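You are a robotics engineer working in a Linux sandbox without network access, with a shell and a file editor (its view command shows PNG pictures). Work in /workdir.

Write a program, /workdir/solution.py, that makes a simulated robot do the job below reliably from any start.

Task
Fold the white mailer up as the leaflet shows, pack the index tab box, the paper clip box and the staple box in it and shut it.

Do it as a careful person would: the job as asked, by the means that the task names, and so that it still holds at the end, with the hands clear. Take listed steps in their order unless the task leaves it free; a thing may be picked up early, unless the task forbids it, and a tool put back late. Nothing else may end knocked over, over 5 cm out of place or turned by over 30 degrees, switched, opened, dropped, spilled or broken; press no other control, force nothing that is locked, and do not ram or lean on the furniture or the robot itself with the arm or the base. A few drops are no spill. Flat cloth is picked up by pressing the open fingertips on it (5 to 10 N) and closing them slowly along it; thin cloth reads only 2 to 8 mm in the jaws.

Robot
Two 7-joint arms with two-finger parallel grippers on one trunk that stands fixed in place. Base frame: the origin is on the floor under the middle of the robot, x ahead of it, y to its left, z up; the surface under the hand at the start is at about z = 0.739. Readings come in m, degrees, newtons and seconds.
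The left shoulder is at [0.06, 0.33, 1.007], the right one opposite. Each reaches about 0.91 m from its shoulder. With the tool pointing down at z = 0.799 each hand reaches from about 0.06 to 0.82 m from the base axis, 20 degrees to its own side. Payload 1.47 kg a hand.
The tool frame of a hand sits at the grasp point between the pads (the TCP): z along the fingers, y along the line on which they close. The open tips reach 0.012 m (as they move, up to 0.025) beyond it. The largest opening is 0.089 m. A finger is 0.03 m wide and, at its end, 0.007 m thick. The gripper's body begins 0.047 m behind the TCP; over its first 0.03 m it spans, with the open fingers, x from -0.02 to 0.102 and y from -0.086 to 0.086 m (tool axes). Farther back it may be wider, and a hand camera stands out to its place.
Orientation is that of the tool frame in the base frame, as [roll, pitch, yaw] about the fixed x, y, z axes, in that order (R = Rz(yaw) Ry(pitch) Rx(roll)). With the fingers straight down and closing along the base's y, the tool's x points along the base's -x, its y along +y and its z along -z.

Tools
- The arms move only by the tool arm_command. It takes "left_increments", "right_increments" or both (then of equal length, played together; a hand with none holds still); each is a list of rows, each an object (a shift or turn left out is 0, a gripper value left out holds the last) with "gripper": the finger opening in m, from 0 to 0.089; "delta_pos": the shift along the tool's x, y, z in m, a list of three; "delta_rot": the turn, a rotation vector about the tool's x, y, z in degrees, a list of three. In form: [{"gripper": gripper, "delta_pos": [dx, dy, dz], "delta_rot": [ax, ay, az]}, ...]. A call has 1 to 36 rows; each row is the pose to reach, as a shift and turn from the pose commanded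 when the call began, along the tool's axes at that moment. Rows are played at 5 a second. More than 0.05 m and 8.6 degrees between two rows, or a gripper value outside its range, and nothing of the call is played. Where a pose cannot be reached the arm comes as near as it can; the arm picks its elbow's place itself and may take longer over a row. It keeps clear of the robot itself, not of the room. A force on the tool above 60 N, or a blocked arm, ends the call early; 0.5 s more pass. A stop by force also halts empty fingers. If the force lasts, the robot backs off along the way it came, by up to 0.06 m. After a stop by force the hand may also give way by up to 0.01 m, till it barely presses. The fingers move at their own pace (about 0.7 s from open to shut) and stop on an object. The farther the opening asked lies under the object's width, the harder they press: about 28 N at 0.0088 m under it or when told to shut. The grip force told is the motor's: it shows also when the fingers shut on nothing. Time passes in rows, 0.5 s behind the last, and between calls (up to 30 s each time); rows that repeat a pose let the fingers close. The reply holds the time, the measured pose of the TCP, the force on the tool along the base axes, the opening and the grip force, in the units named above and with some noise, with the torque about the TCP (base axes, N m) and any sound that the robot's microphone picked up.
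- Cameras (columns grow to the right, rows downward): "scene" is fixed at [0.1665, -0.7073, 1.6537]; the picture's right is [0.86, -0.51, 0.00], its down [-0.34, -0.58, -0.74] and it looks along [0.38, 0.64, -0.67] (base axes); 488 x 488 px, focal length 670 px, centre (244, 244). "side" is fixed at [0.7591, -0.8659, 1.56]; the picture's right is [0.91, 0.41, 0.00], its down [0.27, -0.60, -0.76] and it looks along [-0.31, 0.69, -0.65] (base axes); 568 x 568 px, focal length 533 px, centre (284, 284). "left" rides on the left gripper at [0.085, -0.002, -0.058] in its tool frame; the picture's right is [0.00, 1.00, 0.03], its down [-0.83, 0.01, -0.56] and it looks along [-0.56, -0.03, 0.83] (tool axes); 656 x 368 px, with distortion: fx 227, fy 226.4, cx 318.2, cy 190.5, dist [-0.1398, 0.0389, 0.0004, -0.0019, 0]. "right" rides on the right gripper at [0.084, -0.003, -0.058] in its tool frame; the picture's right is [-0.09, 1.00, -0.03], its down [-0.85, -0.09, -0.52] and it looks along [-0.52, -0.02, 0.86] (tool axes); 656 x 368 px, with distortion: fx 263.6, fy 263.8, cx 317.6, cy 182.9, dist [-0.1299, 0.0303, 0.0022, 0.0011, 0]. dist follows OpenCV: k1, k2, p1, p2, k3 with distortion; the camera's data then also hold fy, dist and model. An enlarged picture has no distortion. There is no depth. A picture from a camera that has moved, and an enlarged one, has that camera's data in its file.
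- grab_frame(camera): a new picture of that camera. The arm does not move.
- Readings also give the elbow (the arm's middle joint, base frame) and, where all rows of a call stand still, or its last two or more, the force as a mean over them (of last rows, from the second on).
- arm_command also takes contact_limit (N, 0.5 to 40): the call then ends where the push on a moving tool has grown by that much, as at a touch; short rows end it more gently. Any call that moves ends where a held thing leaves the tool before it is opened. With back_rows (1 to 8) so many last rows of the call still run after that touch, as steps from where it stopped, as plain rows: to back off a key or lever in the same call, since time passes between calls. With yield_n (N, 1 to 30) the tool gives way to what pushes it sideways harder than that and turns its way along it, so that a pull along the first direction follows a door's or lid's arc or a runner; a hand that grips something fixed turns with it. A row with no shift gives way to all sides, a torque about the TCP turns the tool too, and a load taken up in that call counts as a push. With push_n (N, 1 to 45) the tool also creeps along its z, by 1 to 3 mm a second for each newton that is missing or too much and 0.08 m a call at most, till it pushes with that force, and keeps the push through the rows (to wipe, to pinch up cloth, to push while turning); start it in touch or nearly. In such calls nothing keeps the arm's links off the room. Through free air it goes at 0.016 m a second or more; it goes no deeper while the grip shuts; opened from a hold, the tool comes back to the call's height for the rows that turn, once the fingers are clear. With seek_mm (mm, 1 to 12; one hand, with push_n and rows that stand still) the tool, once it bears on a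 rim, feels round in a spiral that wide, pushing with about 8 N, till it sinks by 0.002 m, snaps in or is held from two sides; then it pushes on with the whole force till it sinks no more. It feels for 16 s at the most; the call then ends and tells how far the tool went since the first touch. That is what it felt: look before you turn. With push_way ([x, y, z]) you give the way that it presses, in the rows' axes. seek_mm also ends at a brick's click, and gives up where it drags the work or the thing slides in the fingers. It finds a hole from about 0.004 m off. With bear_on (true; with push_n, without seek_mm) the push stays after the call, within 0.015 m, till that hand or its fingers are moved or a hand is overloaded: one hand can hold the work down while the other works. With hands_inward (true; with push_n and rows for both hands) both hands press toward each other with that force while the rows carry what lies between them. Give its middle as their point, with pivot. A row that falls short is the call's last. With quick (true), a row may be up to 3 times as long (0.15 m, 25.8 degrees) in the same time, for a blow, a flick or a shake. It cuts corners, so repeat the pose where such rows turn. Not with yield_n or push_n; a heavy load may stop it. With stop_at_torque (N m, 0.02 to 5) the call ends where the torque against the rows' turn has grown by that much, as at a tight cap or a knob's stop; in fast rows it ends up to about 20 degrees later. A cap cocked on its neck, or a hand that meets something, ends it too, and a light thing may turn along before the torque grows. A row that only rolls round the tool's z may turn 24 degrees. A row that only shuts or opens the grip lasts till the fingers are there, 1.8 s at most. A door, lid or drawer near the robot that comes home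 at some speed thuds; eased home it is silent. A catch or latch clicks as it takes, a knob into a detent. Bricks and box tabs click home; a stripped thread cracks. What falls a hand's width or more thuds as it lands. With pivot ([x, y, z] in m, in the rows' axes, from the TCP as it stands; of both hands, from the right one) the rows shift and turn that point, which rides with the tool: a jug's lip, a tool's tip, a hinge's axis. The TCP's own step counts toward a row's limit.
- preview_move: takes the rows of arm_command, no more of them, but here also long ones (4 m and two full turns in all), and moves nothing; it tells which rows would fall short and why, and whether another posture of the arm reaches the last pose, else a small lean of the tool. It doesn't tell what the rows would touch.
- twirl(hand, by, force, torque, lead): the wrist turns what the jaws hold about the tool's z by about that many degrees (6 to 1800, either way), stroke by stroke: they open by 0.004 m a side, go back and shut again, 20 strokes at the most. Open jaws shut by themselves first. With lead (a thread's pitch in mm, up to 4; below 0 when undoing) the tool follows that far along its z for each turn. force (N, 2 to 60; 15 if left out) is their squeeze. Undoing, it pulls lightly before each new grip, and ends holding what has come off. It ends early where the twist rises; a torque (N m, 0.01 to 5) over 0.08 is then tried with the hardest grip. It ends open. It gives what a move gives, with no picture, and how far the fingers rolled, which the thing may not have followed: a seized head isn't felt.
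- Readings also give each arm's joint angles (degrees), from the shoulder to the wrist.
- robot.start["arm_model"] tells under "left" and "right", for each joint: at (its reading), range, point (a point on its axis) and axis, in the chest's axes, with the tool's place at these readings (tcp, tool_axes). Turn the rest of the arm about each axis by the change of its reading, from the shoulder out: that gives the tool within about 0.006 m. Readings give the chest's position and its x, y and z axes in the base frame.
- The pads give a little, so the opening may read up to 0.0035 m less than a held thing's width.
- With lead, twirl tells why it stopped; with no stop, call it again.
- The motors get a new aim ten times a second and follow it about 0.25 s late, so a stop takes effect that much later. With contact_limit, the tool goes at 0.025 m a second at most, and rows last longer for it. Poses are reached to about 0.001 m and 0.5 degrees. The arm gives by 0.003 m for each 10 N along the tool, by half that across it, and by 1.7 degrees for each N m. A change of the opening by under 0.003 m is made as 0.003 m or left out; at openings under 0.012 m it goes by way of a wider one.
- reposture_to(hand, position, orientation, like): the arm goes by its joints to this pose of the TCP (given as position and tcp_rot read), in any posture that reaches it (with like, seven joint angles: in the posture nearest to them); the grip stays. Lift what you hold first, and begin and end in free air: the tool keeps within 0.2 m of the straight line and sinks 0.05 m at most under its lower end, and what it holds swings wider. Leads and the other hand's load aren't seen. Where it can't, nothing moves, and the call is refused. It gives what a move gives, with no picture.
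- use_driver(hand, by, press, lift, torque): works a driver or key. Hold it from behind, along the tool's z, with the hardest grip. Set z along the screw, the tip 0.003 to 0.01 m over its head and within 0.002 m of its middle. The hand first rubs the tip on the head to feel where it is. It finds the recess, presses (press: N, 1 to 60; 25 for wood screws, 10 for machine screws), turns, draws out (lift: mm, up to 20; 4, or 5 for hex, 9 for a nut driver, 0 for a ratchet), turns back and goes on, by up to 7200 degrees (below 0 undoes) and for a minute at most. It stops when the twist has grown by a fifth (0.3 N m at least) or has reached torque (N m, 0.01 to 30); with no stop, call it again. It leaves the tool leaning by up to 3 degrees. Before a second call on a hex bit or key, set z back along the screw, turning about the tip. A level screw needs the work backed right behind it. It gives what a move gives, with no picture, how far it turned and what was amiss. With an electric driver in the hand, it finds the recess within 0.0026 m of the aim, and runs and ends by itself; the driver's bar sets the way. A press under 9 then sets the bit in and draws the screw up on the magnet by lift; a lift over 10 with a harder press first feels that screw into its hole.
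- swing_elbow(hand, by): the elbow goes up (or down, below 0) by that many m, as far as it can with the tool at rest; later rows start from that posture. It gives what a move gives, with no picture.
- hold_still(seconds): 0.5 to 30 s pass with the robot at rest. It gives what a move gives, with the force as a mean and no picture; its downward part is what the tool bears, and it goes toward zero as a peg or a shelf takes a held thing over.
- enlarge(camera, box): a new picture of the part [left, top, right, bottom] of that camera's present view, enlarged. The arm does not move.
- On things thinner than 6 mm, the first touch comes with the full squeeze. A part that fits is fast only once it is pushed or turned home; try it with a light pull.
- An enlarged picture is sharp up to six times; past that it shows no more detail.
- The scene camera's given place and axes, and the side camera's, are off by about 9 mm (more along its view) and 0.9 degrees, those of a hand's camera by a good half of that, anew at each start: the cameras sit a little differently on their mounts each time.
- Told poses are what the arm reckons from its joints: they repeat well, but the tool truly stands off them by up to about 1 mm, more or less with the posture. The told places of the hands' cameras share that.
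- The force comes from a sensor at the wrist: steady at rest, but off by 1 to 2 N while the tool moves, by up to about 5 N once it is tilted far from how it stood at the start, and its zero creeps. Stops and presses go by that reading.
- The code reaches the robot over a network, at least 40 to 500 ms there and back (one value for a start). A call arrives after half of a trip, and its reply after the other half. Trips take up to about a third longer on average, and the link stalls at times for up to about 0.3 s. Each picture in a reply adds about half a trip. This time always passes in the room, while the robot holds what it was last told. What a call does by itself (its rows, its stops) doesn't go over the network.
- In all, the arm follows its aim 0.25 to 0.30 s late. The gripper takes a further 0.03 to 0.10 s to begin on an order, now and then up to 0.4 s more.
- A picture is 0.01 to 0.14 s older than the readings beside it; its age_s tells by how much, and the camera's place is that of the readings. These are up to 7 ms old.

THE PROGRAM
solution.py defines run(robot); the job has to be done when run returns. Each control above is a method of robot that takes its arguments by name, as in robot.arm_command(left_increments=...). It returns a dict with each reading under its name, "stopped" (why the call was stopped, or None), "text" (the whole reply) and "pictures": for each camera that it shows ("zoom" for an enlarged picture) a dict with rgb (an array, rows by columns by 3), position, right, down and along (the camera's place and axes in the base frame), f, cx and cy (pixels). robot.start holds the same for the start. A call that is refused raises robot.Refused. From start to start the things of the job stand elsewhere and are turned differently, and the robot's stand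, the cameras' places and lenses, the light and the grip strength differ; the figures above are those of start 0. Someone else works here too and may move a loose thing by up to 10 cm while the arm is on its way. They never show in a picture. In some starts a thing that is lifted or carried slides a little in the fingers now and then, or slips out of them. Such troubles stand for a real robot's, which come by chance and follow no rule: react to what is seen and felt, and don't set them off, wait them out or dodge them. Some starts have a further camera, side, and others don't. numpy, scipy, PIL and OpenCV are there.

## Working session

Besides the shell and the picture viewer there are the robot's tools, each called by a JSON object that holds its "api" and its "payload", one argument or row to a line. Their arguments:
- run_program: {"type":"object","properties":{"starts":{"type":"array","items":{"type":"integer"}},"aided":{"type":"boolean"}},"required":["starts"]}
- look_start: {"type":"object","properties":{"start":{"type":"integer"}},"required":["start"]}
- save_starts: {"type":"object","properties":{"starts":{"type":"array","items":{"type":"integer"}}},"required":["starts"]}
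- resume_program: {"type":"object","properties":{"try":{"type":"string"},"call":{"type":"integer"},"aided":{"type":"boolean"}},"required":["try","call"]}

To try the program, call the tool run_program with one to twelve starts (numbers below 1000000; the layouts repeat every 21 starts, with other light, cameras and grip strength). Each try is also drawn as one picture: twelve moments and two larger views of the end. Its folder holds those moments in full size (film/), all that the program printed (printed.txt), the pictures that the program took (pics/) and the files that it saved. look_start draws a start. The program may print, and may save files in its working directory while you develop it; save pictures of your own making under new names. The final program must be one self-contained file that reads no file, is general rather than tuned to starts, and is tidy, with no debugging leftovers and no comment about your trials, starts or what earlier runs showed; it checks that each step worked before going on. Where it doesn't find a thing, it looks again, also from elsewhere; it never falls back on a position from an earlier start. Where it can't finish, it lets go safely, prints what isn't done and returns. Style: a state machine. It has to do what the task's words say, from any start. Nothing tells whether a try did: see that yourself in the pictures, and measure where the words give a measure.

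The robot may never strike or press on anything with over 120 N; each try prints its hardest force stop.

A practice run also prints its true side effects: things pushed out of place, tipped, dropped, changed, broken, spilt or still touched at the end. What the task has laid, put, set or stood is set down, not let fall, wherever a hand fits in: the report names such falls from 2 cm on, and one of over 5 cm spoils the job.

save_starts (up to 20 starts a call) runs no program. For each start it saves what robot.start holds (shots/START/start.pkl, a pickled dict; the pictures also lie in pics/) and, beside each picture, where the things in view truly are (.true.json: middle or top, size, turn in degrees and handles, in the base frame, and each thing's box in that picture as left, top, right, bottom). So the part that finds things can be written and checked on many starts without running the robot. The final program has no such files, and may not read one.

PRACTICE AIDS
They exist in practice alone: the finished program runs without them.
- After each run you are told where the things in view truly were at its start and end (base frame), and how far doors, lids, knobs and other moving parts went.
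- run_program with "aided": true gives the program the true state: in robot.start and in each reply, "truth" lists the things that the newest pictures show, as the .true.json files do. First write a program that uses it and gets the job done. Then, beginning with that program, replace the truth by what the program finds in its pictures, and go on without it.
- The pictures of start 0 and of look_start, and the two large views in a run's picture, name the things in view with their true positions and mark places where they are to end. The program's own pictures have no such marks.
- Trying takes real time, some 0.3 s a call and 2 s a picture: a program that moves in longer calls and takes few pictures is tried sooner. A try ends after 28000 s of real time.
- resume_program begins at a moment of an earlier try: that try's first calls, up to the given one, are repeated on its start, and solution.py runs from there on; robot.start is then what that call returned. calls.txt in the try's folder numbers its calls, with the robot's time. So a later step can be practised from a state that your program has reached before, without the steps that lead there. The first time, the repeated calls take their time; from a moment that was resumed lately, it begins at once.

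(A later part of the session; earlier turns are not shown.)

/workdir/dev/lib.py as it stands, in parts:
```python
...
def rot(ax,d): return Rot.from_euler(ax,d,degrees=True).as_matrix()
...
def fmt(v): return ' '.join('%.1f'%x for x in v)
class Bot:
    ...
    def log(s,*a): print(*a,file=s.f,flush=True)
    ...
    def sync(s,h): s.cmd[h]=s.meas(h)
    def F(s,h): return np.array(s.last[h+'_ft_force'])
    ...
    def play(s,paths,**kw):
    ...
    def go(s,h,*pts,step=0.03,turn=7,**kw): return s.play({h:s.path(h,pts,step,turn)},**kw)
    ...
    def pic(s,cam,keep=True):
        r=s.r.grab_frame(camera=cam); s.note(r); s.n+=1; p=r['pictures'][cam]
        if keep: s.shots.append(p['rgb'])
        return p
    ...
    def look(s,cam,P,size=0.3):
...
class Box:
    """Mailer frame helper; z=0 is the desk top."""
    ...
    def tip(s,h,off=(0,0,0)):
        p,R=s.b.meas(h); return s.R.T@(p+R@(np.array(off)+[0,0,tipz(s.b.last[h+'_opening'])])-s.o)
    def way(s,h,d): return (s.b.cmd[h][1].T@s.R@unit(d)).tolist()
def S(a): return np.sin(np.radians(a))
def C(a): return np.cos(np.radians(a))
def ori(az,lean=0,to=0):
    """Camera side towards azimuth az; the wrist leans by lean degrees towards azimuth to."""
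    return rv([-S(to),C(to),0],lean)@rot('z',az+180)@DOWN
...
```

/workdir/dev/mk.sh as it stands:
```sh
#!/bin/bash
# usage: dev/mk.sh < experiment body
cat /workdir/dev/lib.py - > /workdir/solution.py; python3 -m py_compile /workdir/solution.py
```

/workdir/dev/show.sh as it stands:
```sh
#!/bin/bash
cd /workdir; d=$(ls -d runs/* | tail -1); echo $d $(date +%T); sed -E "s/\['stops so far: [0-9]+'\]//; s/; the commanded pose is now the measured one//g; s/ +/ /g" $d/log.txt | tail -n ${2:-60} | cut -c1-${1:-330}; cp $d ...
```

{"api": "run_program", "payload": {
  "starts": [12],
  "aided": true
}}

```text
start 12: the program ran to its end; ended at 67 s after 23 calls; force stops 0; side effects: starter box is still touched; picture: runs/006_start12/film.png
truly, at the start (base frame, m): white mailer middle [0.513, 0.039, 0.737], turned -90.0 degrees; index tab box middle [0.878, -0.277, 0.743], turned -166.0 degrees; white mailer inside top [0.517, 0.039, 0.739], turned -90.0 degrees; paper clip box middle [0.651, -0.209, 0.744], turned 108.0 degrees; staple box middle [0.388, 0.296, 0.744], turned -135.0 degrees; white mailer left front ear middle [0.428, 0.153, 0.737], turned to -0.0 degrees (shut 90.0, open 0.0); white mailer left outer wall middle [0.513, 0.165, 0.737], turned to -0.0 degrees (shut 90.0, open 0.0); white mailer left wall top middle [0.513, 0.201, 0.737], turned to 0.0 degrees (shut 90.0, open 0.0); white mailer front wall middle [0.427, 0.039, 0.737], turned to 0.0 degrees (shut 90.0, open 0.0); white mailer left inner wall middle [0.513, 0.236, 0.737], turned to 0.0 degrees (shut 90.0, open 0.0); white mailer right inner wall middle [0.513, -0.158, 0.737], turned to 0.0 degrees (shut 90.0, open 0.0); white mailer left back ear middle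 [0.598, 0.152, 0.737], turned to 0.0 degrees (shut 90.0, open 0.0); white mailer right wall top middle [0.513, -0.123, 0.737], turned to 0.0 degrees (shut 90.0, open 0.0); white mailer back wall middle [0.599, 0.039, 0.737], turned to -0.0 degrees (shut 90.0, open 0.0); white mailer right front ear middle [0.428, -0.075, 0.737], turned to -0.0 degrees (shut 90.0, open 0.0); white mailer right outer wall middle [0.513, -0.087, 0.737], turned to -0.0 degrees (shut 90.0, open 0.0)
truly, at the end (base frame, m): white mailer middle [0.513, 0.039, 0.737], turned -90.0 degrees; index tab box middle [0.878, -0.277, 0.743], turned -166.0 degrees; white mailer inside top [0.517, 0.038, 0.739], turned -90.0 degrees; paper clip box middle [0.651, -0.209, 0.744], turned 108.0 degrees; staple box middle [0.388, 0.296, 0.744], turned -135.0 degrees; white mailer left outer wall middle [0.513, 0.165, 0.737], turned to 0.0 degrees (shut 90.0, open 0.0); white mailer front wall middle [0.427, 0.039, 0.737], turned to 0.0 degrees (shut 90.0, open 0.0); white mailer right front ear middle [0.428, -0.075, 0.737], turned to 0.0 degrees (shut 90.0, open 0.0); white mailer left wall top middle [0.514, 0.2, 0.737], turned to -0.0 degrees (shut 90.0, open 0.0); white mailer left back ear middle [0.599, 0.152, 0.737], turned to 0.0 degrees (shut 90.0, open 0.0); white mailer left front ear middle [0.428, 0.153, 0.737], turned to 0.0 degrees (shut 90.0, open 0.0); white mailer back wall middle [0.6, 0.038, 0.737], turned to 0.0 degrees (shut 90.0, open 0.0); white mailer left inner wall middle [0.514, 0.236, 0.737], turned to -0.0 degrees (shut 90.0, open 0.0); white mailer right outer wall middle [0.513, -0.087, 0.737], turned to -0.0 degrees (shut 90.0, open 0.0); white mailer right wall top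 middle [0.513, -0.123, 0.737], turned to -0.0 degrees (shut 90.0, open 0.0); white mailer left lid wing middle [0.685, 0.144, 0.737], turned to 0.0 degrees (shut 90.0, open 0.0)
truly, parts that move: white mailer left front ear turns from 90 (shut) to 0 (open) degrees: -0 at the start, -0 to -0 on the way, 0 at the end; white mailer left outer wall turns from 90 (shut) to 0 (open) degrees: -0 at the start, -0 to -0 on the way, 0 at the end; white mailer left wall top turns from 90 (shut) to 0 (open) degrees: 0 at the start, 0 to 0 on the way, -0 at the end; white mailer front wall turns from 90 (shut) to 0 (open) degrees: 0 at the start, 0 to 0 on the way, 0 at the end; white mailer left inner wall turns from 90 (shut) to 0 (open) degrees: 0 at the start, 0 to 0 on the way, -0 at the end; white mailer right inner wall turns from 90 (shut) to 0 (open) degrees: 0 at the start, 0 to 0 on the way, 0 at the end; white mailer left back ear turns from 90 (shut) to 0 (open) degrees: 0 at the start, 0 to 0 on the way, 0 at the end; white mailer right wall top turns from 90 (shut) to 0 (open) degrees: 0 at the start, 0 to 0 on the way, -0 at the end
```

```bash
/workdir/dev/show.sh 300
```

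```text
runs/006_start12 15:53:20
#1 t=7.6 L(-50.1 0.2 20.1) e(0.3 0.1 0.1) F(0.2 0.4 1.5) R(49.7 -134.9 100.3) e(0.1 0.3 0.3) F(-0.1 -0.2 0.0) | 
#2 t=9.3 L(-49.8 0.0 5.6) e(0.1 -0.2 15.7) F(-0.2 0.6 2.0) stopped in row 2 (left hand): TOUCH | 
#3 t=11.0 L(-49.8 -0.1 4.2) e(-0.1 0.1 -1.5) F(-5.7 2.8 15.1) | 
#4 t=12.2 R(50.7 -134.8 14.8) e(0.2 -0.7 -0.2) F(0.1 -0.2 -0.2) | 
#5 t=14.9 R(49.9 -135.8 0.2) e(-0.8 0.1 10.2) F(0.0 -0.1 0.2) stopped in row 10 (right hand): TOUCH | 
#6 t=16.0 R(50.1 -134.6 -0.1) e(0.4 -0.1 -0.7) F(0.2 -0.1 -0.2) | 
#7 t=19.3 R(49.7 -123.9 2.4) e(-8.9 0.2 1.8) F(1.4 0.3 2.3) stopped in row 13 (right hand): TOUCH | 
#8 t=23.8 R(50.7 -93.3 31.0) e(21.8 -0.7 -2.1) F(-0.2 -0.3 -0.3) | 
 pic 0 
#10 t=26.1 R(49.8 -91.3 54.5) e(0.1 0.2 0.2) F(0.1 -0.5 0.0) | 
 pic 1 
#12 t=28.5 R(49.3 -114.5 33.2) e(0.6 0.7 0.1) F(0.1 0.1 0.1) | 
 pic 2 
#14 t=32.1 R(49.2 -58.9 56.6) e(-0.0 0.8 -0.0) F(0.0 0.0 0.1) | 
 pic 3 
#16 t=35.7 R(49.5 -114.5 32.6) e(0.6 0.5 -0.5) F(0.2 -0.2 -0.1) | 
 pic 4 
#18 t=40.4 R(49.3 -26.5 43.9) e(-0.1 0.7 -0.0) F(-0.1 -0.1 -0.3) | 
 pic 5 
#20 t=45.2 R(49.6 -114.9 32.9) e(0.2 0.4 -0.2) F(0.4 -0.2 -0.1) | 
 pic 6 
 pic 7 
```

View /tmp/m.png

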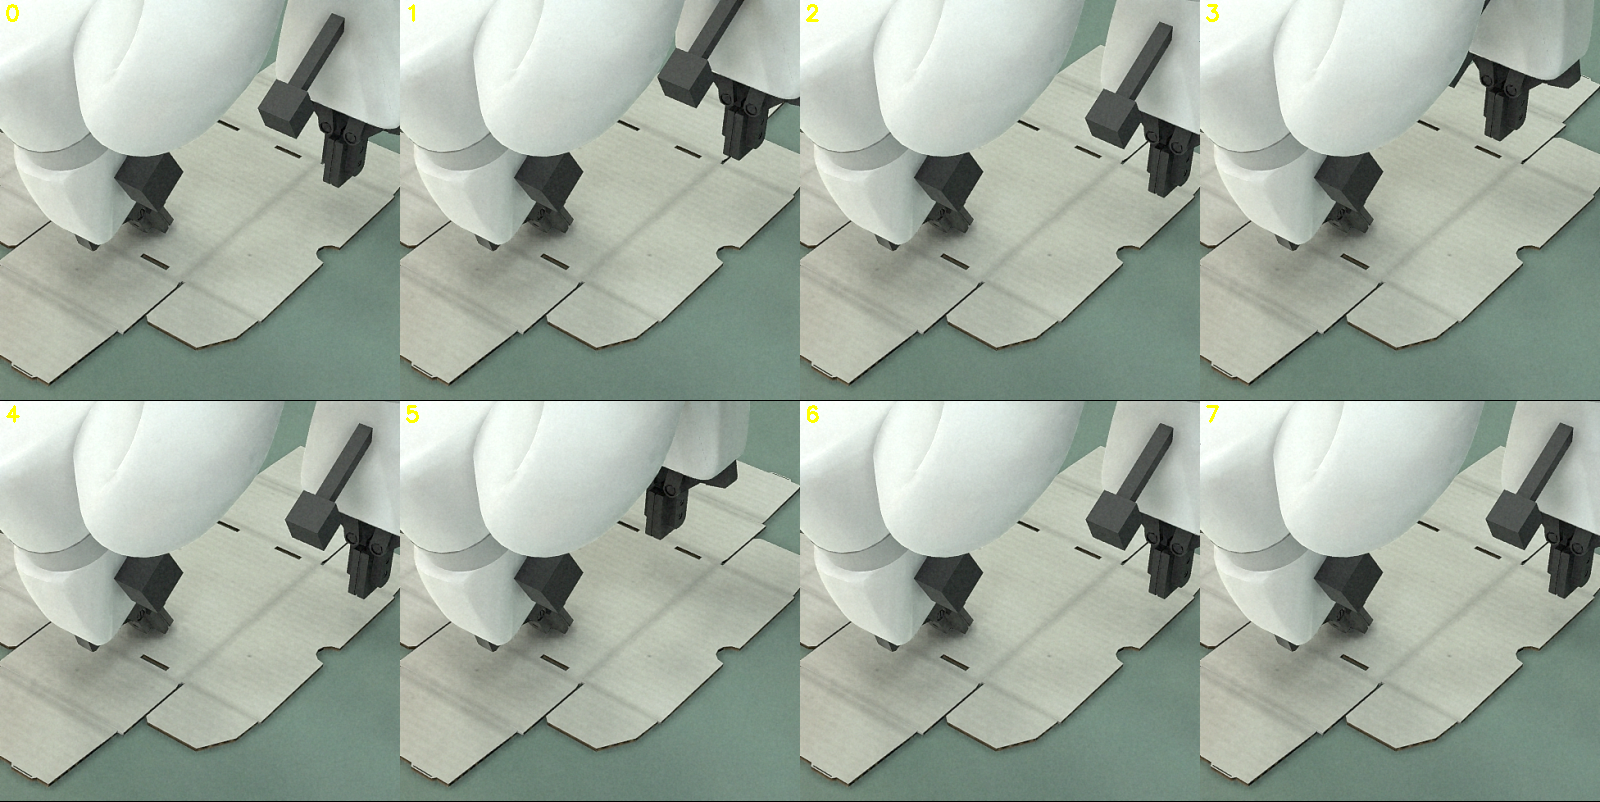

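```bash
cd /workdir
dev/mk.sh <<'EOF'
def ex(b):
    b.pic('scene',False)
    m=Box(b,0.7358)
    g=0.089; RR=ori(180,3,-90); off=(0,-g/2*np.sign(RR[1,1]),0)
    P=lambda y,z: m.P([0.05,y,z],RR,g,off)
    b.go('right',P(-0.13,0.03),P(-0.13,0.03),P(-0.13,0.01))
    b.go('right',P(-0.13,-0.01),contact_limit=3,step=0.002)
    b.log(fmt(m.tip('right',off)*1000)); m.o[2]+=m.tip('right',off)[2]
    b.go('right',P(-0.13,0.0003))
    b.go('right',P(-0.112,0.0003),contact_limit=3,step=0.001)
    t=m.tip('right',off); b.log(fmt(t*1000))
    L=0.065; y0=t[1]+L
    b.play({'right':[P(y0-L*C(a),0.0003+L*S(a)) for a in [0,0,0]+list(np.arange(0,31,2))]},push_n=4,push_way=m.way('right',[0,1,0]))
    b.look('scene',m.o,0.3)
    for top in (60,90,120):
        b.go('right',*[P(y0-L*C(a),0.0006+(L-min(0.015,max(0,a-40)*0.0004))*S(a)) for a in np.arange(30,top+1,5)])
        b.look('scene',m.o,0.3)
        b.go('right',*[P(y0-L*C(a)-0.01*(a<top),0.0006+(L-min(0.015,max(0,a-40)*0.0004))*S(a)) for a in np.arange(top,29,-5)])
        b.look('scene',m.o,0.3)
    b.r.hold_still(seconds=20)
    b.look('scene',m.o,0.3)
EOF
```

```text
(no output)
```

{"api": "resume_program", "payload": {
  "try": "006_start12",
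  "call": 3,
  "aided": true
}}

```text
start 12: the program ran to its end; ended at 66 s after 22 calls; force stops 0; side effects: starter box is still touched; picture: runs/007_start12/film.png
truly, at the start (base frame, m): white mailer middle [0.513, 0.039, 0.737], turned -90.0 degrees; index tab box middle [0.878, -0.277, 0.743], turned -166.0 degrees; white mailer inside top [0.517, 0.039, 0.739], turned -90.0 degrees; paper clip box middle [0.651, -0.209, 0.744], turned 108.0 degrees; staple box middle [0.388, 0.296, 0.744], turned -135.0 degrees; white mailer left front ear middle [0.428, 0.153, 0.737], turned to -0.0 degrees (shut 90.0, open 0.0); white mailer left outer wall middle [0.513, 0.165, 0.737], turned to -0.0 degrees (shut 90.0, open 0.0); white mailer left wall top middle [0.513, 0.201, 0.737], turned to 0.0 degrees (shut 90.0, open 0.0); white mailer front wall middle [0.427, 0.039, 0.737], turned to 0.0 degrees (shut 90.0, open 0.0); white mailer left inner wall middle [0.513, 0.236, 0.737], turned to 0.0 degrees (shut 90.0, open 0.0); white mailer right inner wall middle [0.513, -0.158, 0.737], turned to 0.0 degrees (shut 90.0, open 0.0); white mailer left back ear middle [0.598, 0.152, 0.737], turned to 0.0 degrees (shut 90.0, open 0.0); white mailer right wall top middle [0.513, -0.123, 0.737], turned to 0.0 degrees (shut 90.0, open 0.0); white mailer back wall middle [0.599, 0.039, 0.737], turned to -0.0 degrees (shut 90.0, open 0.0); white mailer right front ear middle [0.428, -0.075, 0.737], turned to -0.0 degrees (shut 90.0, open 0.0); white mailer right outer wall middle [0.513, -0.087, 0.737], turned to -0.0 degrees (shut 90.0, open 0.0)
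truly, at the end (base frame, m): white mailer middle [0.513, 0.039, 0.737], turned -90.0 degrees; index tab box middle [0.878, -0.277, 0.743], turned -166.0 degrees; white mailer inside top [0.517, 0.039, 0.739], turned -90.0 degrees; paper clip box middle [0.651, -0.209, 0.744], turned 108.0 degrees; staple box middle [0.388, 0.296, 0.744], turned -135.0 degrees; white mailer left outer wall middle [0.513, 0.165, 0.737], turned to 0.0 degrees (shut 90.0, open 0.0); white mailer front wall middle [0.427, 0.039, 0.737], turned to 0.0 degrees (shut 90.0, open 0.0); white mailer right front ear middle [0.428, -0.075, 0.737], turned to -0.0 degrees (shut 90.0, open 0.0); white mailer left wall top middle [0.514, 0.2, 0.737], turned to -0.0 degrees (shut 90.0, open 0.0); white mailer left back ear middle [0.599, 0.152, 0.737], turned to 0.0 degrees (shut 90.0, open 0.0); white mailer left front ear middle [0.428, 0.153, 0.737], turned to 0.0 degrees (shut 90.0, open 0.0); white mailer back wall middle [0.6, 0.038, 0.737], turned to 0.0 degrees (shut 90.0, open 0.0); white mailer right outer wall middle [0.513, -0.087, 0.737], turned to -0.0 degrees (shut 90.0, open 0.0); white mailer left inner wall middle [0.514, 0.236, 0.737], turned to -0.0 degrees (shut 90.0, open 0.0); white mailer right wall top middle [0.513, -0.123, 0.737], turned to -0.0 degrees (shut 90.0, open 0.0); white mailer right inner wall middle [0.513, -0.159, 0.737], turned to 0.0 degrees (shut 90.0, open 0.0)
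truly, parts that move: white mailer left front ear turns from 90 (shut) to 0 (open) degrees: -0 at the start, -0 to -0 on the way, 0 at the end; white mailer left outer wall turns from 90 (shut) to 0 (open) degrees: -0 at the start, -0 to -0 on the way, 0 at the end; white mailer left wall top turns from 90 (shut) to 0 (open) degrees: 0 at the start, 0 to 0 on the way, -0 at the end; white mailer front wall turns from 90 (shut) to 0 (open) degrees: 0 at the start, 0 to 0 on the way, 0 at the end; white mailer left inner wall turns from 90 (shut) to 0 (open) degrees: 0 at the start, 0 to 0 on the way, -0 at the end; white mailer right inner wall turns from 90 (shut) to 0 (open) degrees: 0 at the start, 0 to 0 on the way, 0 at the end; white mailer left back ear turns from 90 (shut) to 0 (open) degrees: 0 at the start, 0 to 0 on the way, 0 at the end; white mailer right wall top turns from 90 (shut) to 0 (open) degrees: 0 at the start, 0 to 0 on the way, -0 at the end
```

```bash
/workdir/dev/show.sh 300
```

```text
runs/007_start12 15:56:00
#2 t=13.2 R(50.8 -85.3 11.7) e(0.2 -0.8 -0.6) F(0.1 -0.2 -0.2) o88.8 | 
#3 t=15.3 R(49.7 -86.0 3.1) e(-0.5 0.3 10.8) F(-0.1 0.1 -0.1) o88.8 stopped in row 7 (right hand): TOUCH | 
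49.7 -130.5 0.7
#4 t=16.2 R(50.3 -85.6 2.7) e(-0.1 -0.3 0.2) F(0.1 0.0 0.0) o88.8 | 
#5 t=17.7 R(50.5 -83.3 2.4) e(-15.8 -0.5 -0.1) F(-0.1 0.1 -0.2) o88.8 stopped in row 4 (right hand): TOUCH | 
50.5 -127.8 0.0
#6 t=22.2 R(49.8 -42.4 34.9) e(32.3 0.2 -0.1) F(0.1 -0.1 -0.3) o88.8 | 
 pic 0 
#9 t=25.1 R(50.3 -50.7 52.6) e(0.1 -0.3 0.4) F(-0.1 0.1 0.0) o88.8 | 
 pic 1 
#11 t=27.5 R(49.8 -84.2 35.3) e(0.4 0.2 -0.0) F(0.3 0.1 -0.1) o88.8 | 
 pic 2 
#13 t=31.0 R(50.0 -18.0 52.4) e(0.3 0.0 -0.4) F(-0.2 -0.1 -0.3) o88.8 | 
 pic 3 
#15 t=34.6 R(50.0 -84.3 35.3) e(0.3 0.0 -0.0) F(0.3 0.3 -0.2) o88.8 | 
 pic 4 
#17 t=39.4 R(49.0 14.0 45.9) e(-0.2 1.0 -0.2) F(0.3 -0.4 0.1) o88.8 | 
 pic 5 
#19 t=44.4 R(50.1 -84.6 35.4) e(-0.0 -0.1 0.1) F(0.5 -0.1 0.0) o88.8 | 
 pic 6 
 pic 7 
```

View /tmp/m.png

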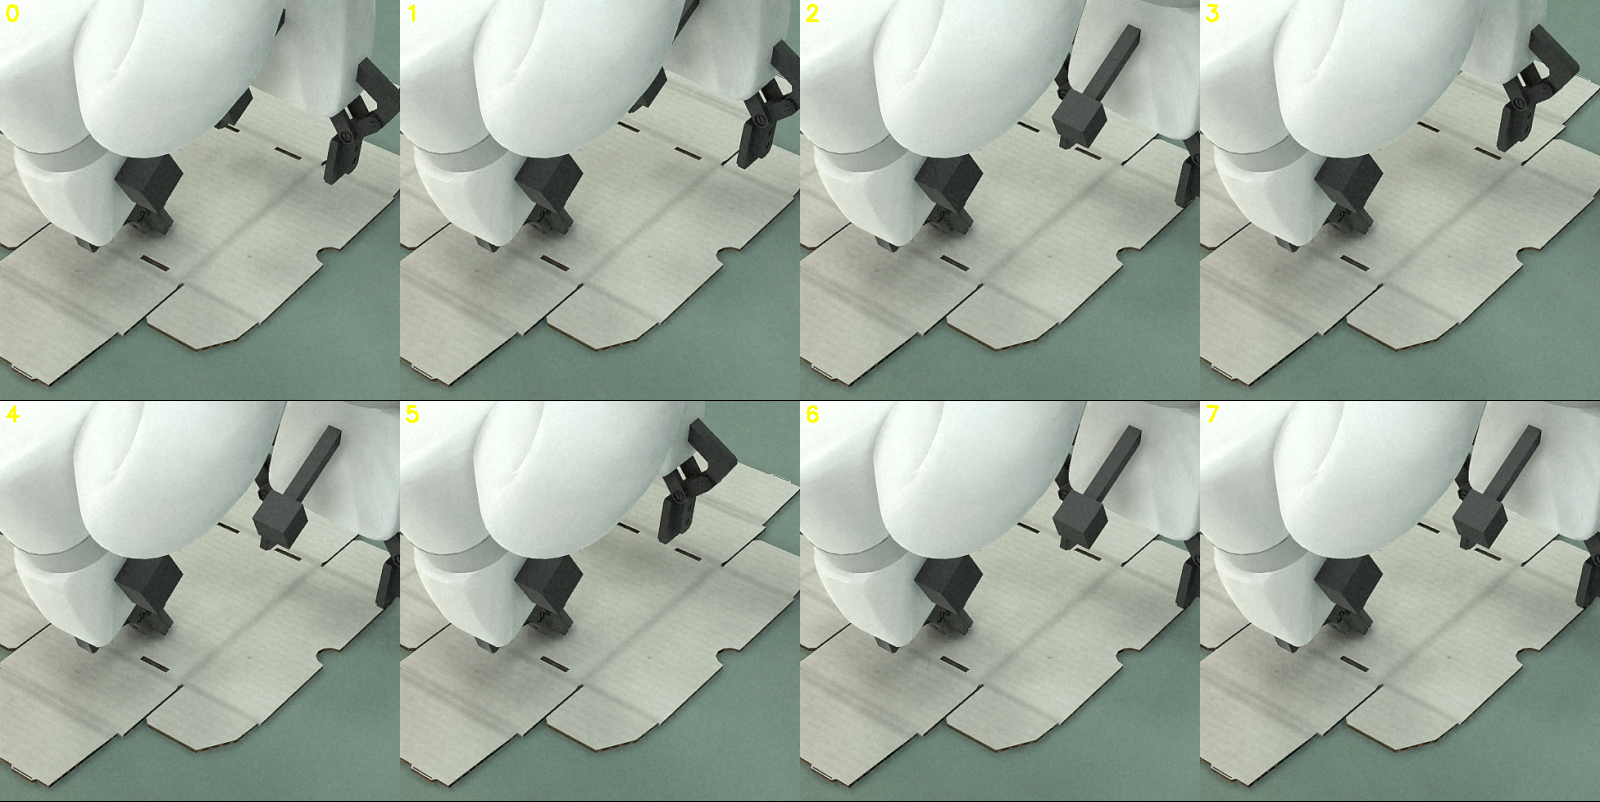

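```bash
cd /workdir
dev/mk.sh <<'EOF'
def ex(b):
    b.pic('scene',False)
    m=Box(b,0.7362)
    g=0.089; RR=ori(180,3,-90); off=(0,-g/2*np.sign(RR[1,1]),0)
    P=lambda y,z: m.P([0.05,y,z],RR,g,off)
    b.go('right',P(-0.125,0.03),P(-0.125,0.03),P(-0.125,0.01))
    L=0.065
    for push in (4,8):
        b.go('right',P(-0.123,0.01),P(-0.123,0.002),P(-0.123,0.0),P(-0.121,0.0),P(-0.119,0.0))
        b.play({'right':[P(-0.119,0.0)]*5},push_n=push,push_way=m.way('right',[0,1,0]))
        t=m.tip('right',off); b.log(fmt(t*1000)); y0=t[1]+L
        b.play({'right':[P(y0-L*C(a),L*S(a)) for a in [0,0,1,2,4,7,10]]},push_n=push,push_way=m.way('right',[0,1,0]))
        if b.T['front wall']['now']>3: break
    else: return
    b.play({'right':[P(y0-L*C(a),(L-0.0005)*S(a)) for a in [15,20,25,30]]})
    b.look('scene',m.o,0.3)
    for top in (60,90,120,140):
        Q=lambda a,d=0:P(y0-(L-min(0.010,max(0,a-40)*0.0004))*C(a)-d,(L-min(0.010,max(0,a-40)*0.0004))*S(a))
        b.go('right',*[Q(a) for a in np.arange(30,top+1,10)])
        b.go('right',*[Q(a,0.005) for a in np.arange(top,29,-15)],Q(30,0.005))
    b.look('scene',m.o,0.3)
    b.r.hold_still(seconds=10)
    b.look('scene',m.o,0.3)
EOF
```

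```text
(no output)
```

{"api": "resume_program", "payload": {
  "try": "006_start12",
  "call": 3,
  "aided": true
}}

```text
start 12: the program ran to its end; ended at 55 s after 22 calls; force stops 0; side effects: starter box is still touched; picture: runs/008_start12/film.png
truly, at the start (base frame, m): white mailer middle [0.513, 0.039, 0.737], turned -90.0 degrees; index tab box middle [0.878, -0.277, 0.743], turned -166.0 degrees; white mailer inside top [0.517, 0.039, 0.739], turned -90.0 degrees; paper clip box middle [0.651, -0.209, 0.744], turned 108.0 degrees; staple box middle [0.388, 0.296, 0.744], turned -135.0 degrees; white mailer left front ear middle [0.428, 0.153, 0.737], turned to -0.0 degrees (shut 90.0, open 0.0); white mailer left outer wall middle [0.513, 0.165, 0.737], turned to -0.0 degrees (shut 90.0, open 0.0); white mailer left wall top middle [0.513, 0.201, 0.737], turned to 0.0 degrees (shut 90.0, open 0.0); white mailer front wall middle [0.427, 0.039, 0.737], turned to 0.0 degrees (shut 90.0, open 0.0); white mailer left inner wall middle [0.513, 0.236, 0.737], turned to 0.0 degrees (shut 90.0, open 0.0); white mailer right inner wall middle [0.513, -0.158, 0.737], turned to 0.0 degrees (shut 90.0, open 0.0); white mailer left back ear middle [0.598, 0.152, 0.737], turned to 0.0 degrees (shut 90.0, open 0.0); white mailer right wall top middle [0.513, -0.123, 0.737], turned to 0.0 degrees (shut 90.0, open 0.0); white mailer back wall middle [0.599, 0.039, 0.737], turned to -0.0 degrees (shut 90.0, open 0.0); white mailer right front ear middle [0.428, -0.075, 0.737], turned to -0.0 degrees (shut 90.0, open 0.0); white mailer right outer wall middle [0.513, -0.087, 0.737], turned to -0.0 degrees (shut 90.0, open 0.0)
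truly, at the end (base frame, m): white mailer middle [0.519, 0.039, 0.737], turned -88.0 degrees; index tab box middle [0.878, -0.277, 0.743], turned -166.0 degrees; white mailer inside top [0.523, 0.039, 0.739], turned -88.0 degrees; paper clip box middle [0.651, -0.209, 0.744], turned 108.0 degrees; staple box middle [0.388, 0.296, 0.744], turned -135.0 degrees; white mailer left outer wall middle [0.515, 0.165, 0.737], turned to 0.0 degrees (shut 90.0, open 0.0); white mailer front wall middle [0.433, 0.036, 0.737], turned to 0.1 degrees (shut 90.0, open 0.0); white mailer right front ear middle [0.437, -0.078, 0.737], turned to 0.0 degrees (shut 90.0, open 0.0); white mailer left wall top middle [0.514, 0.201, 0.737], turned to -0.0 degrees (shut 90.0, open 0.0); white mailer left front ear middle [0.43, 0.15, 0.737], turned to 0.0 degrees (shut 90.0, open 0.0); white mailer left back ear middle [0.6, 0.155, 0.737], turned to 0.0 degrees (shut 90.0, open 0.0); white mailer back wall middle [0.605, 0.042, 0.737], turned to -0.0 degrees (shut 90.0, open 0.0); white mailer right outer wall middle [0.523, -0.087, 0.737], turned to -0.0 degrees (shut 90.0, open 0.0); white mailer left inner wall middle [0.512, 0.236, 0.737], turned to -0.0 degrees (shut 90.0, open 0.0); white mailer right wall top middle [0.524, -0.123, 0.737], turned to 0.0 degrees (shut 90.0, open 0.0); white mailer right inner wall middle [0.525, -0.158, 0.737], turned to -0.0 degrees (shut 90.0, open 0.0)
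truly, parts that move: white mailer left front ear turns from 90 (shut) to 0 (open) degrees: -0 at the start, -0 to -0 on the way, 0 at the end; white mailer left outer wall turns from 90 (shut) to 0 (open) degrees: -0 at the start, -0 to -0 on the way, 0 at the end; white mailer left wall top turns from 90 (shut) to 0 (open) degrees: 0 at the start, 0 to 0 on the way, -0 at the end; white mailer front wall turns from 90 (shut) to 0 (open) degrees: 0 at the start, 0 to 7 on the way, 0.1 at the end; white mailer left inner wall turns from 90 (shut) to 0 (open) degrees: 0 at the start, 0 to 0 on the way, -0 at the end; white mailer right inner wall turns from 90 (shut) to 0 (open) degrees: 0 at the start, 0 to 0 on the way, -0 at the end; white mailer left back ear turns from 90 (shut) to 0 (open) degrees: 0 at the start, 0 to 0 on the way, 0 at the end; white mailer right wall top turns from 90 (shut) to 0 (open) degrees: 0 at the start, 0 to 0 on the way, 0 at the end
```

```bash
/workdir/dev/show.sh 300
```

```text
runs/008_start12 15:58:02
#2 t=13.1 R(50.2 -80.2 11.9) e(0.3 -0.2 -0.4) F(0.1 0.0 0.1) o88.8 | 
#3 t=14.8 R(50.1 -75.0 2.6) e(-0.4 -0.1 0.3) F(-0.5 -0.1 1.5) o88.8 | 
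#4 t=16.5 R(50.5 -73.2 2.3) e(1.4 -0.5 0.0) F(-4.0 -1.2 1.9) o88.8 | 
50.7 -117.7 0.2
#5 t=18.6 R(50.1 -69.4 14.1) e(2.8 -0.1 0.5) F(0.3 -0.3 -0.1) o88.8 | 
#6 t=20.3 R(49.5 -75.4 2.3) e(-0.8 0.5 0.0) F(-1.1 -0.4 2.3) o88.8 | 
#7 t=22.0 R(49.5 -71.4 1.8) e(3.4 0.5 -0.7) F(-6.8 -1.7 3.9) o89.3 | 
49.9 -115.8 0.1
#8 t=24.1 R(51.5 -66.6 11.4) e(3.6 -1.4 -2.2) F(-4.4 -1.2 -1.7) o88.8 | fw=7
#9 t=25.6 R(48.5 -59.4 37.2) e(3.2 1.4 2.7) F(-0.1 -0.2 -0.7) o88.8 | 
 pic 0 
#12 t=27.6 R(48.8 -31.8 53.7) e(3.0 1.1 2.1) F(-0.1 -0.3 -0.2) o88.8 | 
#13 t=29.2 R(48.6 -64.2 37.3) e(3.4 1.3 2.5) F(0.3 -0.5 0.1) o88.8 | 
#14 t=31.2 R(49.3 -3.3 60.3) e(3.0 0.6 3.0) F(0.2 -0.1 -0.1) o88.8 | 
#15 t=33.1 R(48.6 -64.6 37.6) e(3.0 1.3 2.8) F(0.0 0.0 -0.2) o88.8 | 
#16 t=35.9 R(49.1 25.0 52.4) e(3.8 0.8 2.5) F(-0.1 -0.2 -0.2) o88.8 | 
#17 t=38.1 R(48.8 -64.5 37.2) e(3.1 1.1 2.4) F(0.1 0.0 -0.4) o88.8 | 
#18 t=41.2 R(49.8 39.1 40.6) e(3.3 0.1 3.0) F(0.0 -0.2 -0.2) o88.8 | 
#19 t=43.8 R(49.0 -64.6 37.4) e(3.0 0.9 2.6) F(0.0 -0.3 0.0) o88.8 | 
 pic 1 
 pic 2 
```

```bash
cd /workdir
dev/mk.sh <<'EOF'
def ex(b):
    b.pic('scene',False)
    m=Box(b,0.7362)
    g=0.07; L=0.065
    for lean,push in ((40,4),(40,7),(20,7)):
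        RR=rot('x',5)@ori(180,lean,0); off=np.array([-0.012,-g/2*np.sign(RR[1,1]),-0.004])
        P=lambda y,z: m.P([0.03,y,z+0.004],RR,g,off)
        b.go('right',P(-0.125,0.04),P(-0.125,0.02)); b.sync('right')
        b.go('right',P(-0.123,0.006),P(-0.123,0.002),P(-0.123,0.0),P(-0.121,0.0),P(-0.119,0.0))
        b.log(fmt(m.tip('right',off)*1000)); y0=-0.054
        b.play({'right':[P(y0-L*C(a),L*S(a)) for a in [0,0,0,0,0,1,2,4,7,10,14,18,22,26,30,34,38]]},push_n=push,push_way=m.way('right',[0,C(10),-S(10)]))
        b.log(fmt(m.tip('right',off)*1000))
        if b.T['front wall']['now']>15: break
    else: return
    b.look('scene',m.o,0.3)
    b.go('right',P(-0.135,0.05)); b.sync('right')
    b.look('scene',m.o,0.3)
    for top in (60,90,120,140):
        Q=lambda a,d=0:P(y0-0.057*C(a)-d,0.057*S(a))
        b.go('right',P(-0.13,0.003),P(-0.118,0.003),*[Q(a) for a in np.arange(10,top+1,10)])
        b.go('right',*[Q(a,0.005) for a in np.arange(top,29,-15)],P(-0.13,0.003))
    b.look('scene',m.o,0.3)
    b.r.hold_still(seconds=5)
    b.look('scene',m.o,0.3)
EOF
```

```text
(no output)
```

{"api": "resume_program", "payload": {
  "try": "006_start12",
  "call": 3,
  "aided": true
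}}

```text
start 12: the program ran to its end; ended at 34 s after 10 calls; force stops 0; side effects: starter box is still touched; picture: runs/009_start12/film.png
truly, at the start (base frame, m): white mailer middle [0.513, 0.039, 0.737], turned -90.0 degrees; index tab box middle [0.878, -0.277, 0.743], turned -166.0 degrees; white mailer inside top [0.517, 0.039, 0.739], turned -90.0 degrees; paper clip box middle [0.651, -0.209, 0.744], turned 108.0 degrees; staple box middle [0.388, 0.296, 0.744], turned -135.0 degrees; white mailer left front ear middle [0.428, 0.153, 0.737], turned to -0.0 degrees (shut 90.0, open 0.0); white mailer left outer wall middle [0.513, 0.165, 0.737], turned to -0.0 degrees (shut 90.0, open 0.0); white mailer left wall top middle [0.513, 0.201, 0.737], turned to 0.0 degrees (shut 90.0, open 0.0); white mailer front wall middle [0.427, 0.039, 0.737], turned to 0.0 degrees (shut 90.0, open 0.0); white mailer left inner wall middle [0.513, 0.236, 0.737], turned to 0.0 degrees (shut 90.0, open 0.0); white mailer right inner wall middle [0.513, -0.158, 0.737], turned to 0.0 degrees (shut 90.0, open 0.0); white mailer left back ear middle [0.598, 0.152, 0.737], turned to 0.0 degrees (shut 90.0, open 0.0); white mailer right wall top middle [0.513, -0.123, 0.737], turned to 0.0 degrees (shut 90.0, open 0.0); white mailer back wall middle [0.599, 0.039, 0.737], turned to -0.0 degrees (shut 90.0, open 0.0); white mailer right front ear middle [0.428, -0.075, 0.737], turned to -0.0 degrees (shut 90.0, open 0.0); white mailer right outer wall middle [0.513, -0.087, 0.737], turned to -0.0 degrees (shut 90.0, open 0.0)
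truly, at the end (base frame, m): white mailer middle [0.519, 0.038, 0.737], turned -88.0 degrees; index tab box middle [0.878, -0.277, 0.743], turned -166.0 degrees; white mailer inside top [0.523, 0.039, 0.739], turned -88.0 degrees; paper clip box middle [0.651, -0.209, 0.744], turned 108.0 degrees; staple box middle [0.388, 0.296, 0.744], turned -135.0 degrees; white mailer left outer wall middle [0.514, 0.164, 0.737], turned to 0.0 degrees (shut 90.0, open 0.0); white mailer front wall middle [0.433, 0.035, 0.738], turned to 0.3 degrees (shut 90.0, open 0.0); white mailer left wall top middle [0.512, 0.2, 0.737], turned to -0.0 degrees (shut 90.0, open 0.0); white mailer left front ear middle [0.429, 0.149, 0.738], turned to -0.0 degrees (shut 90.0, open 0.0); white mailer left back ear middle [0.599, 0.156, 0.737], turned to 0.0 degrees (shut 90.0, open 0.0); white mailer back wall middle [0.605, 0.042, 0.737], turned to 0.0 degrees (shut 90.0, open 0.0); white mailer right front ear middle [0.438, -0.079, 0.738], turned to 0.0 degrees (shut 90.0, open 0.0); white mailer right outer wall middle [0.524, -0.087, 0.737], turned to -0.0 degrees (shut 90.0, open 0.0); white mailer left inner wall middle [0.511, 0.235, 0.737], turned to -0.0 degrees (shut 90.0, open 0.0); white mailer right wall top middle [0.525, -0.123, 0.737], turned to 0.0 degrees (shut 90.0, open 0.0); white mailer right back ear middle [0.608, -0.072, 0.737], turned to 0.0 degrees (shut 90.0, open 0.0)
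truly, parts that move: white mailer left front ear turns from 90 (shut) to 0 (open) degrees: -0 at the start, -0 to -0 on the way, -0 at the end; white mailer left outer wall turns from 90 (shut) to 0 (open) degrees: -0 at the start, -0 to -0 on the way, 0 at the end; white mailer left wall top turns from 90 (shut) to 0 (open) degrees: 0 at the start, 0 to 0 on the way, -0 at the end; white mailer front wall turns from 90 (shut) to 0 (open) degrees: 0 at the start, 0 to 1 on the way, 0.3 at the end; white mailer left inner wall turns from 90 (shut) to 0 (open) degrees: 0 at the start, 0 to 0 on the way, -0 at the end; white mailer right inner wall turns from 90 (shut) to 0 (open) degrees: 0 at the start, 0 to 0 on the way, 0 at the end; white mailer left back ear turns from 90 (shut) to 0 (open) degrees: 0 at the start, 0 to 0 on the way, 0 at the end; white mailer right wall top turns from 90 (shut) to 0 (open) degrees: 0 at the start, 0 to 0 on the way, 0 at the end
```

```bash
/workdir/dev/show.sh 300
```

```text
runs/009_start12 15:59:46
#2 t=13.3 R(18.4 -90.2 31.8) e(0.3 -0.1 0.1) F(-1.0 -2.2 1.2) o70.1 | 
#3 t=15.1 R(18.1 -85.7 12.8) e(-1.0 0.3 1.1) F(-2.2 -1.6 3.6) o70.4 | 
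29.9 -120.2 5.4
#4 t=19.3 R(18.1 -60.7 50.2) e(10.1 0.2 -1.5) F(-0.7 -1.8 0.2) o70.1 | fw=1
29.9 -95.2 42.7
#5 t=20.4 R(18.7 -90.9 31.4) e(-0.3 -0.5 -0.3) F(-0.6 -1.9 0.4) o70.1 | fw=1
#6 t=22.1 R(17.0 -85.5 12.7) e(-0.8 1.4 1.0) F(-2.1 -2.0 3.3) o70.4 | fw=1
28.7 -120.0 5.3
#7 t=26.2 R(18.0 -49.1 47.6) e(21.7 0.3 -4.1) F(-0.3 -1.7 0.5) o70.1 | fw=1
29.7 -83.7 40.2
#8 t=27.7 R(17.6 -90.3 27.3) e(-0.1 -0.1 -0.1) F(-0.1 -1.2 0.1) o70.1 | fw=1
#9 t=29.4 R(17.1 -84.4 8.6) e(-0.2 0.2 1.1) F(-1.7 -1.6 3.1) o70.4 | fw=1
29.6 -119.3 5.2
#10 t=33.6 R(17.6 -45.9 43.3) e(24.4 -0.3 -4.2) F(-0.5 -0.9 0.2) o70.1 | 
30.1 -80.8 39.7cp: cannot stat 'runs/009_start12/sheet.png': No such file or directory
```

View /tmp/m.png

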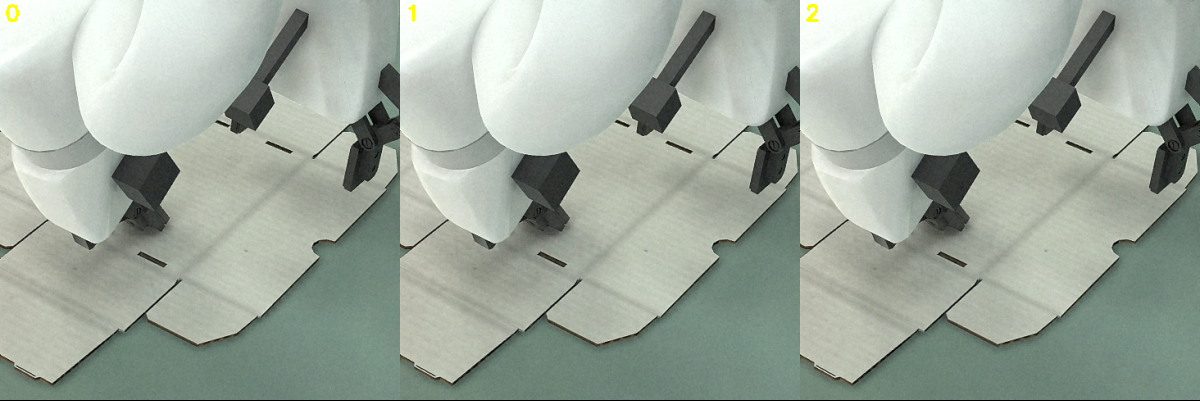

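```bash
cd /workdir
sed -i 's|cp $d/sheet.png /tmp/m.png|rm -f /tmp/m.png; cp $d/sheet.png /tmp/m.png 2>/dev/null|' dev/show.sh
dev/mk.sh <<'EOF'
def ex(b):
    b.pic('scene',False)
    m=Box(b,0.7362)
    b.play({'left':[(*b.cmd['left'],0)]*5},push_n=35,push_way=m.way('left',[0,0,-1]),bear_on=True)
    g=0.07; L=0.065; y0=-0.054
    RR=ori(180,4,-90); off=(0,-g/2*np.sign(RR[1,1]),0)
    P=lambda y,z: m.P([0.045,y,z],RR,g,off)
    b.go('right',P(-0.125,0.04),P(-0.125,0.02),P(-0.123,0.006),P(-0.123,0.002),P(-0.123,0.0))
    for y in (-0.12,-0.1185,-0.117,-0.1155):
        b.go('right',P(y,0))
        if b.F('right')[0]<-7: break
    L=y0-y
    for a in (1,2,3,5,8,12,18,25,35):
        b.go('right',P(y0-L*C(a),L*S(a)))
    b.look('scene',m.o,0.3)
    if b.T['front wall']['now']<15: return
    b.go('right',P(-0.135,0.05))
    for top in (60,90,120,140):
        Q=lambda a,d=0:P(y0-0.057*C(a)-d,0.057*S(a))
        b.go('right',P(-0.13,0.003),P(-0.118,0.003),*[Q(a) for a in np.arange(10,top+1,10)])
        b.go('right',*[Q(a,0.005) for a in np.arange(top,29,-15)],P(-0.13,0.003))
    b.look('scene',m.o,0.3)
    b.r.hold_still(seconds=5)
    b.look('scene',m.o,0.3)
EOF
```

```text
(no output)
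```

{"api": "resume_program", "payload": {
  "try": "006_start12",
  "call": 3,
  "aided": true
}}

```text
start 12: the program ran to its end; ended at 28 s after 18 calls; force stops 0; side effects: starter box is still touched; picture: runs/010_start12/film.png
truly, at the start (base frame, m): white mailer middle [0.513, 0.039, 0.737], turned -90.0 degrees; index tab box middle [0.878, -0.277, 0.743], turned -166.0 degrees; white mailer inside top [0.517, 0.039, 0.739], turned -90.0 degrees; paper clip box middle [0.651, -0.209, 0.744], turned 108.0 degrees; staple box middle [0.388, 0.296, 0.744], turned -135.0 degrees; white mailer left front ear middle [0.428, 0.153, 0.737], turned to -0.0 degrees (shut 90.0, open 0.0); white mailer left outer wall middle [0.513, 0.165, 0.737], turned to -0.0 degrees (shut 90.0, open 0.0); white mailer left wall top middle [0.513, 0.201, 0.737], turned to 0.0 degrees (shut 90.0, open 0.0); white mailer front wall middle [0.427, 0.039, 0.737], turned to 0.0 degrees (shut 90.0, open 0.0); white mailer left inner wall middle [0.513, 0.236, 0.737], turned to 0.0 degrees (shut 90.0, open 0.0); white mailer right inner wall middle [0.513, -0.158, 0.737], turned to 0.0 degrees (shut 90.0, open 0.0); white mailer left back ear middle [0.598, 0.152, 0.737], turned to 0.0 degrees (shut 90.0, open 0.0); white mailer right wall top middle [0.513, -0.123, 0.737], turned to 0.0 degrees (shut 90.0, open 0.0); white mailer back wall middle [0.599, 0.039, 0.737], turned to -0.0 degrees (shut 90.0, open 0.0); white mailer right front ear middle [0.428, -0.075, 0.737], turned to -0.0 degrees (shut 90.0, open 0.0); white mailer right outer wall middle [0.513, -0.087, 0.737], turned to -0.0 degrees (shut 90.0, open 0.0)
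truly, at the end (base frame, m): white mailer middle [0.514, 0.038, 0.737], turned -90.0 degrees; index tab box middle [0.878, -0.277, 0.743], turned -166.0 degrees; white mailer inside top [0.518, 0.038, 0.739], turned -90.0 degrees; paper clip box middle [0.651, -0.209, 0.744], turned 108.0 degrees; staple box middle [0.388, 0.296, 0.744], turned -135.0 degrees; white mailer left outer wall middle [0.514, 0.164, 0.737], turned to 0.0 degrees (shut 90.0, open 0.0); white mailer front wall middle [0.428, 0.038, 0.738], turned to 0.3 degrees (shut 90.0, open 0.0); white mailer right front ear middle [0.429, -0.076, 0.738], turned to 0.0 degrees (shut 90.0, open 0.0); white mailer left wall top middle [0.513, 0.2, 0.737], turned to -0.0 degrees (shut 90.0, open 0.0); white mailer left back ear middle [0.599, 0.153, 0.737], turned to 0.0 degrees (shut 90.0, open 0.0); white mailer left front ear middle [0.428, 0.152, 0.738], turned to 0.0 degrees (shut 90.0, open 0.0); white mailer back wall middle [0.601, 0.039, 0.737], turned to 0.0 degrees (shut 90.0, open 0.0); white mailer right outer wall middle [0.514, -0.088, 0.737], turned to 0.0 degrees (shut 90.0, open 0.0); white mailer left inner wall middle [0.513, 0.236, 0.737], turned to -0.0 degrees (shut 90.0, open 0.0); white mailer right wall top middle [0.515, -0.123, 0.737], turned to -0.0 degrees (shut 90.0, open 0.0); white mailer right inner wall middle [0.515, -0.159, 0.737], turned to -0.0 degrees (shut 90.0, open 0.0)
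truly, parts that move: white mailer left front ear turns from 90 (shut) to 0 (open) degrees: -0 at the start, -0 to -0 on the way, 0 at the end; white mailer left outer wall turns from 90 (shut) to 0 (open) degrees: -0 at the start, -0 to -0 on the way, 0 at the end; white mailer left wall top turns from 90 (shut) to 0 (open) degrees: 0 at the start, 0 to 0 on the way, -0 at the end; white mailer front wall turns from 90 (shut) to 0 (open) degrees: 0 at the start, 0 to 5.5 on the way, 0.3 at the end; white mailer left inner wall turns from 90 (shut) to 0 (open) degrees: 0 at the start, 0 to 0 on the way, -0 at the end; white mailer right inner wall turns from 90 (shut) to 0 (open) degrees: 0 at the start, 0 to 0 on the way, -0 at the end; white mailer left back ear turns from 90 (shut) to 0 (open) degrees: 0 at the start, 0 to 0 on the way, 0 at the end; white mailer right wall top turns from 90 (shut) to 0 (open) degrees: 0 at the start, 0 to 0 on the way, -0 at the end
```

```bash
/workdir/dev/show.sh 300
```

```text
runs/010_start12 16:01:09
#2 t=12.9 L(-50.1 0.1 4.2) e(0.1 0.1 -0.1) F(-14.7 6.5 35.7) | 
#3 t=15.8 R(45.1 -88.0 2.8) e(0.1 -0.2 0.3) F(-0.2 0.7 1.5) o70.1 | 
#4 t=16.7 R(45.5 -85.4 2.7) e(-0.2 -0.5 0.2) F(-0.9 -0.5 2.1) o70.4 | 
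#5 t=17.6 R(45.3 -83.7 2.7) e(-0.0 -0.3 0.2) F(-1.5 0.0 2.1) o70.4 | 
#6 t=18.4 R(45.3 -83.5 2.6) e(-1.3 -0.3 0.1) F(-2.5 0.2 2.1) o70.4 | 
#7 t=19.4 R(45.4 -83.0 2.5) e(-2.2 -0.4 -0.1) F(-4.5 0.0 2.7) o70.7 | 
#8 t=20.3 R(45.4 -83.0 2.5) e(-2.2 -0.4 -1.2) F(-4.6 -0.1 1.3) o70.7 | 
#9 t=21.2 R(45.4 -83.1 3.1) e(-2.5 -0.4 -1.7) F(-4.1 0.2 -0.4) o70.7 | 
#10 t=22.1 R(45.4 -82.8 4.1) e(-2.2 -0.4 -1.6) F(-4.3 0.5 -0.5) o70.4 | fw=2
#11 t=23.0 R(45.5 -82.8 6.4) e(-2.4 -0.5 -1.5) F(-3.9 0.8 -0.9) o70.4 | fw=3
#12 t=23.9 R(45.8 -81.9 9.0) e(-1.8 -0.8 -2.1) F(-4.1 -0.8 -1.4) o70.4 | fw=6
#13 t=25.0 R(45.7 -79.0 15.7) e(0.2 -0.7 0.4) F(0.3 0.0 -0.4) o70.1 | 
#14 t=25.9 R(44.6 -78.1 21.4) e(-0.5 0.3 -0.1) F(0.0 -0.3 -0.2) o70.1 | 
#15 t=26.9 R(45.6 -74.5 28.2) e(0.3 -0.6 -0.3) F(0.2 -0.1 0.1) o70.1 | 
#16 t=27.8 R(45.3 -69.9 38.0) e(-0.5 -0.4 0.2) F(0.4 0.1 -0.4) o70.1 | 
 pic 0 
```

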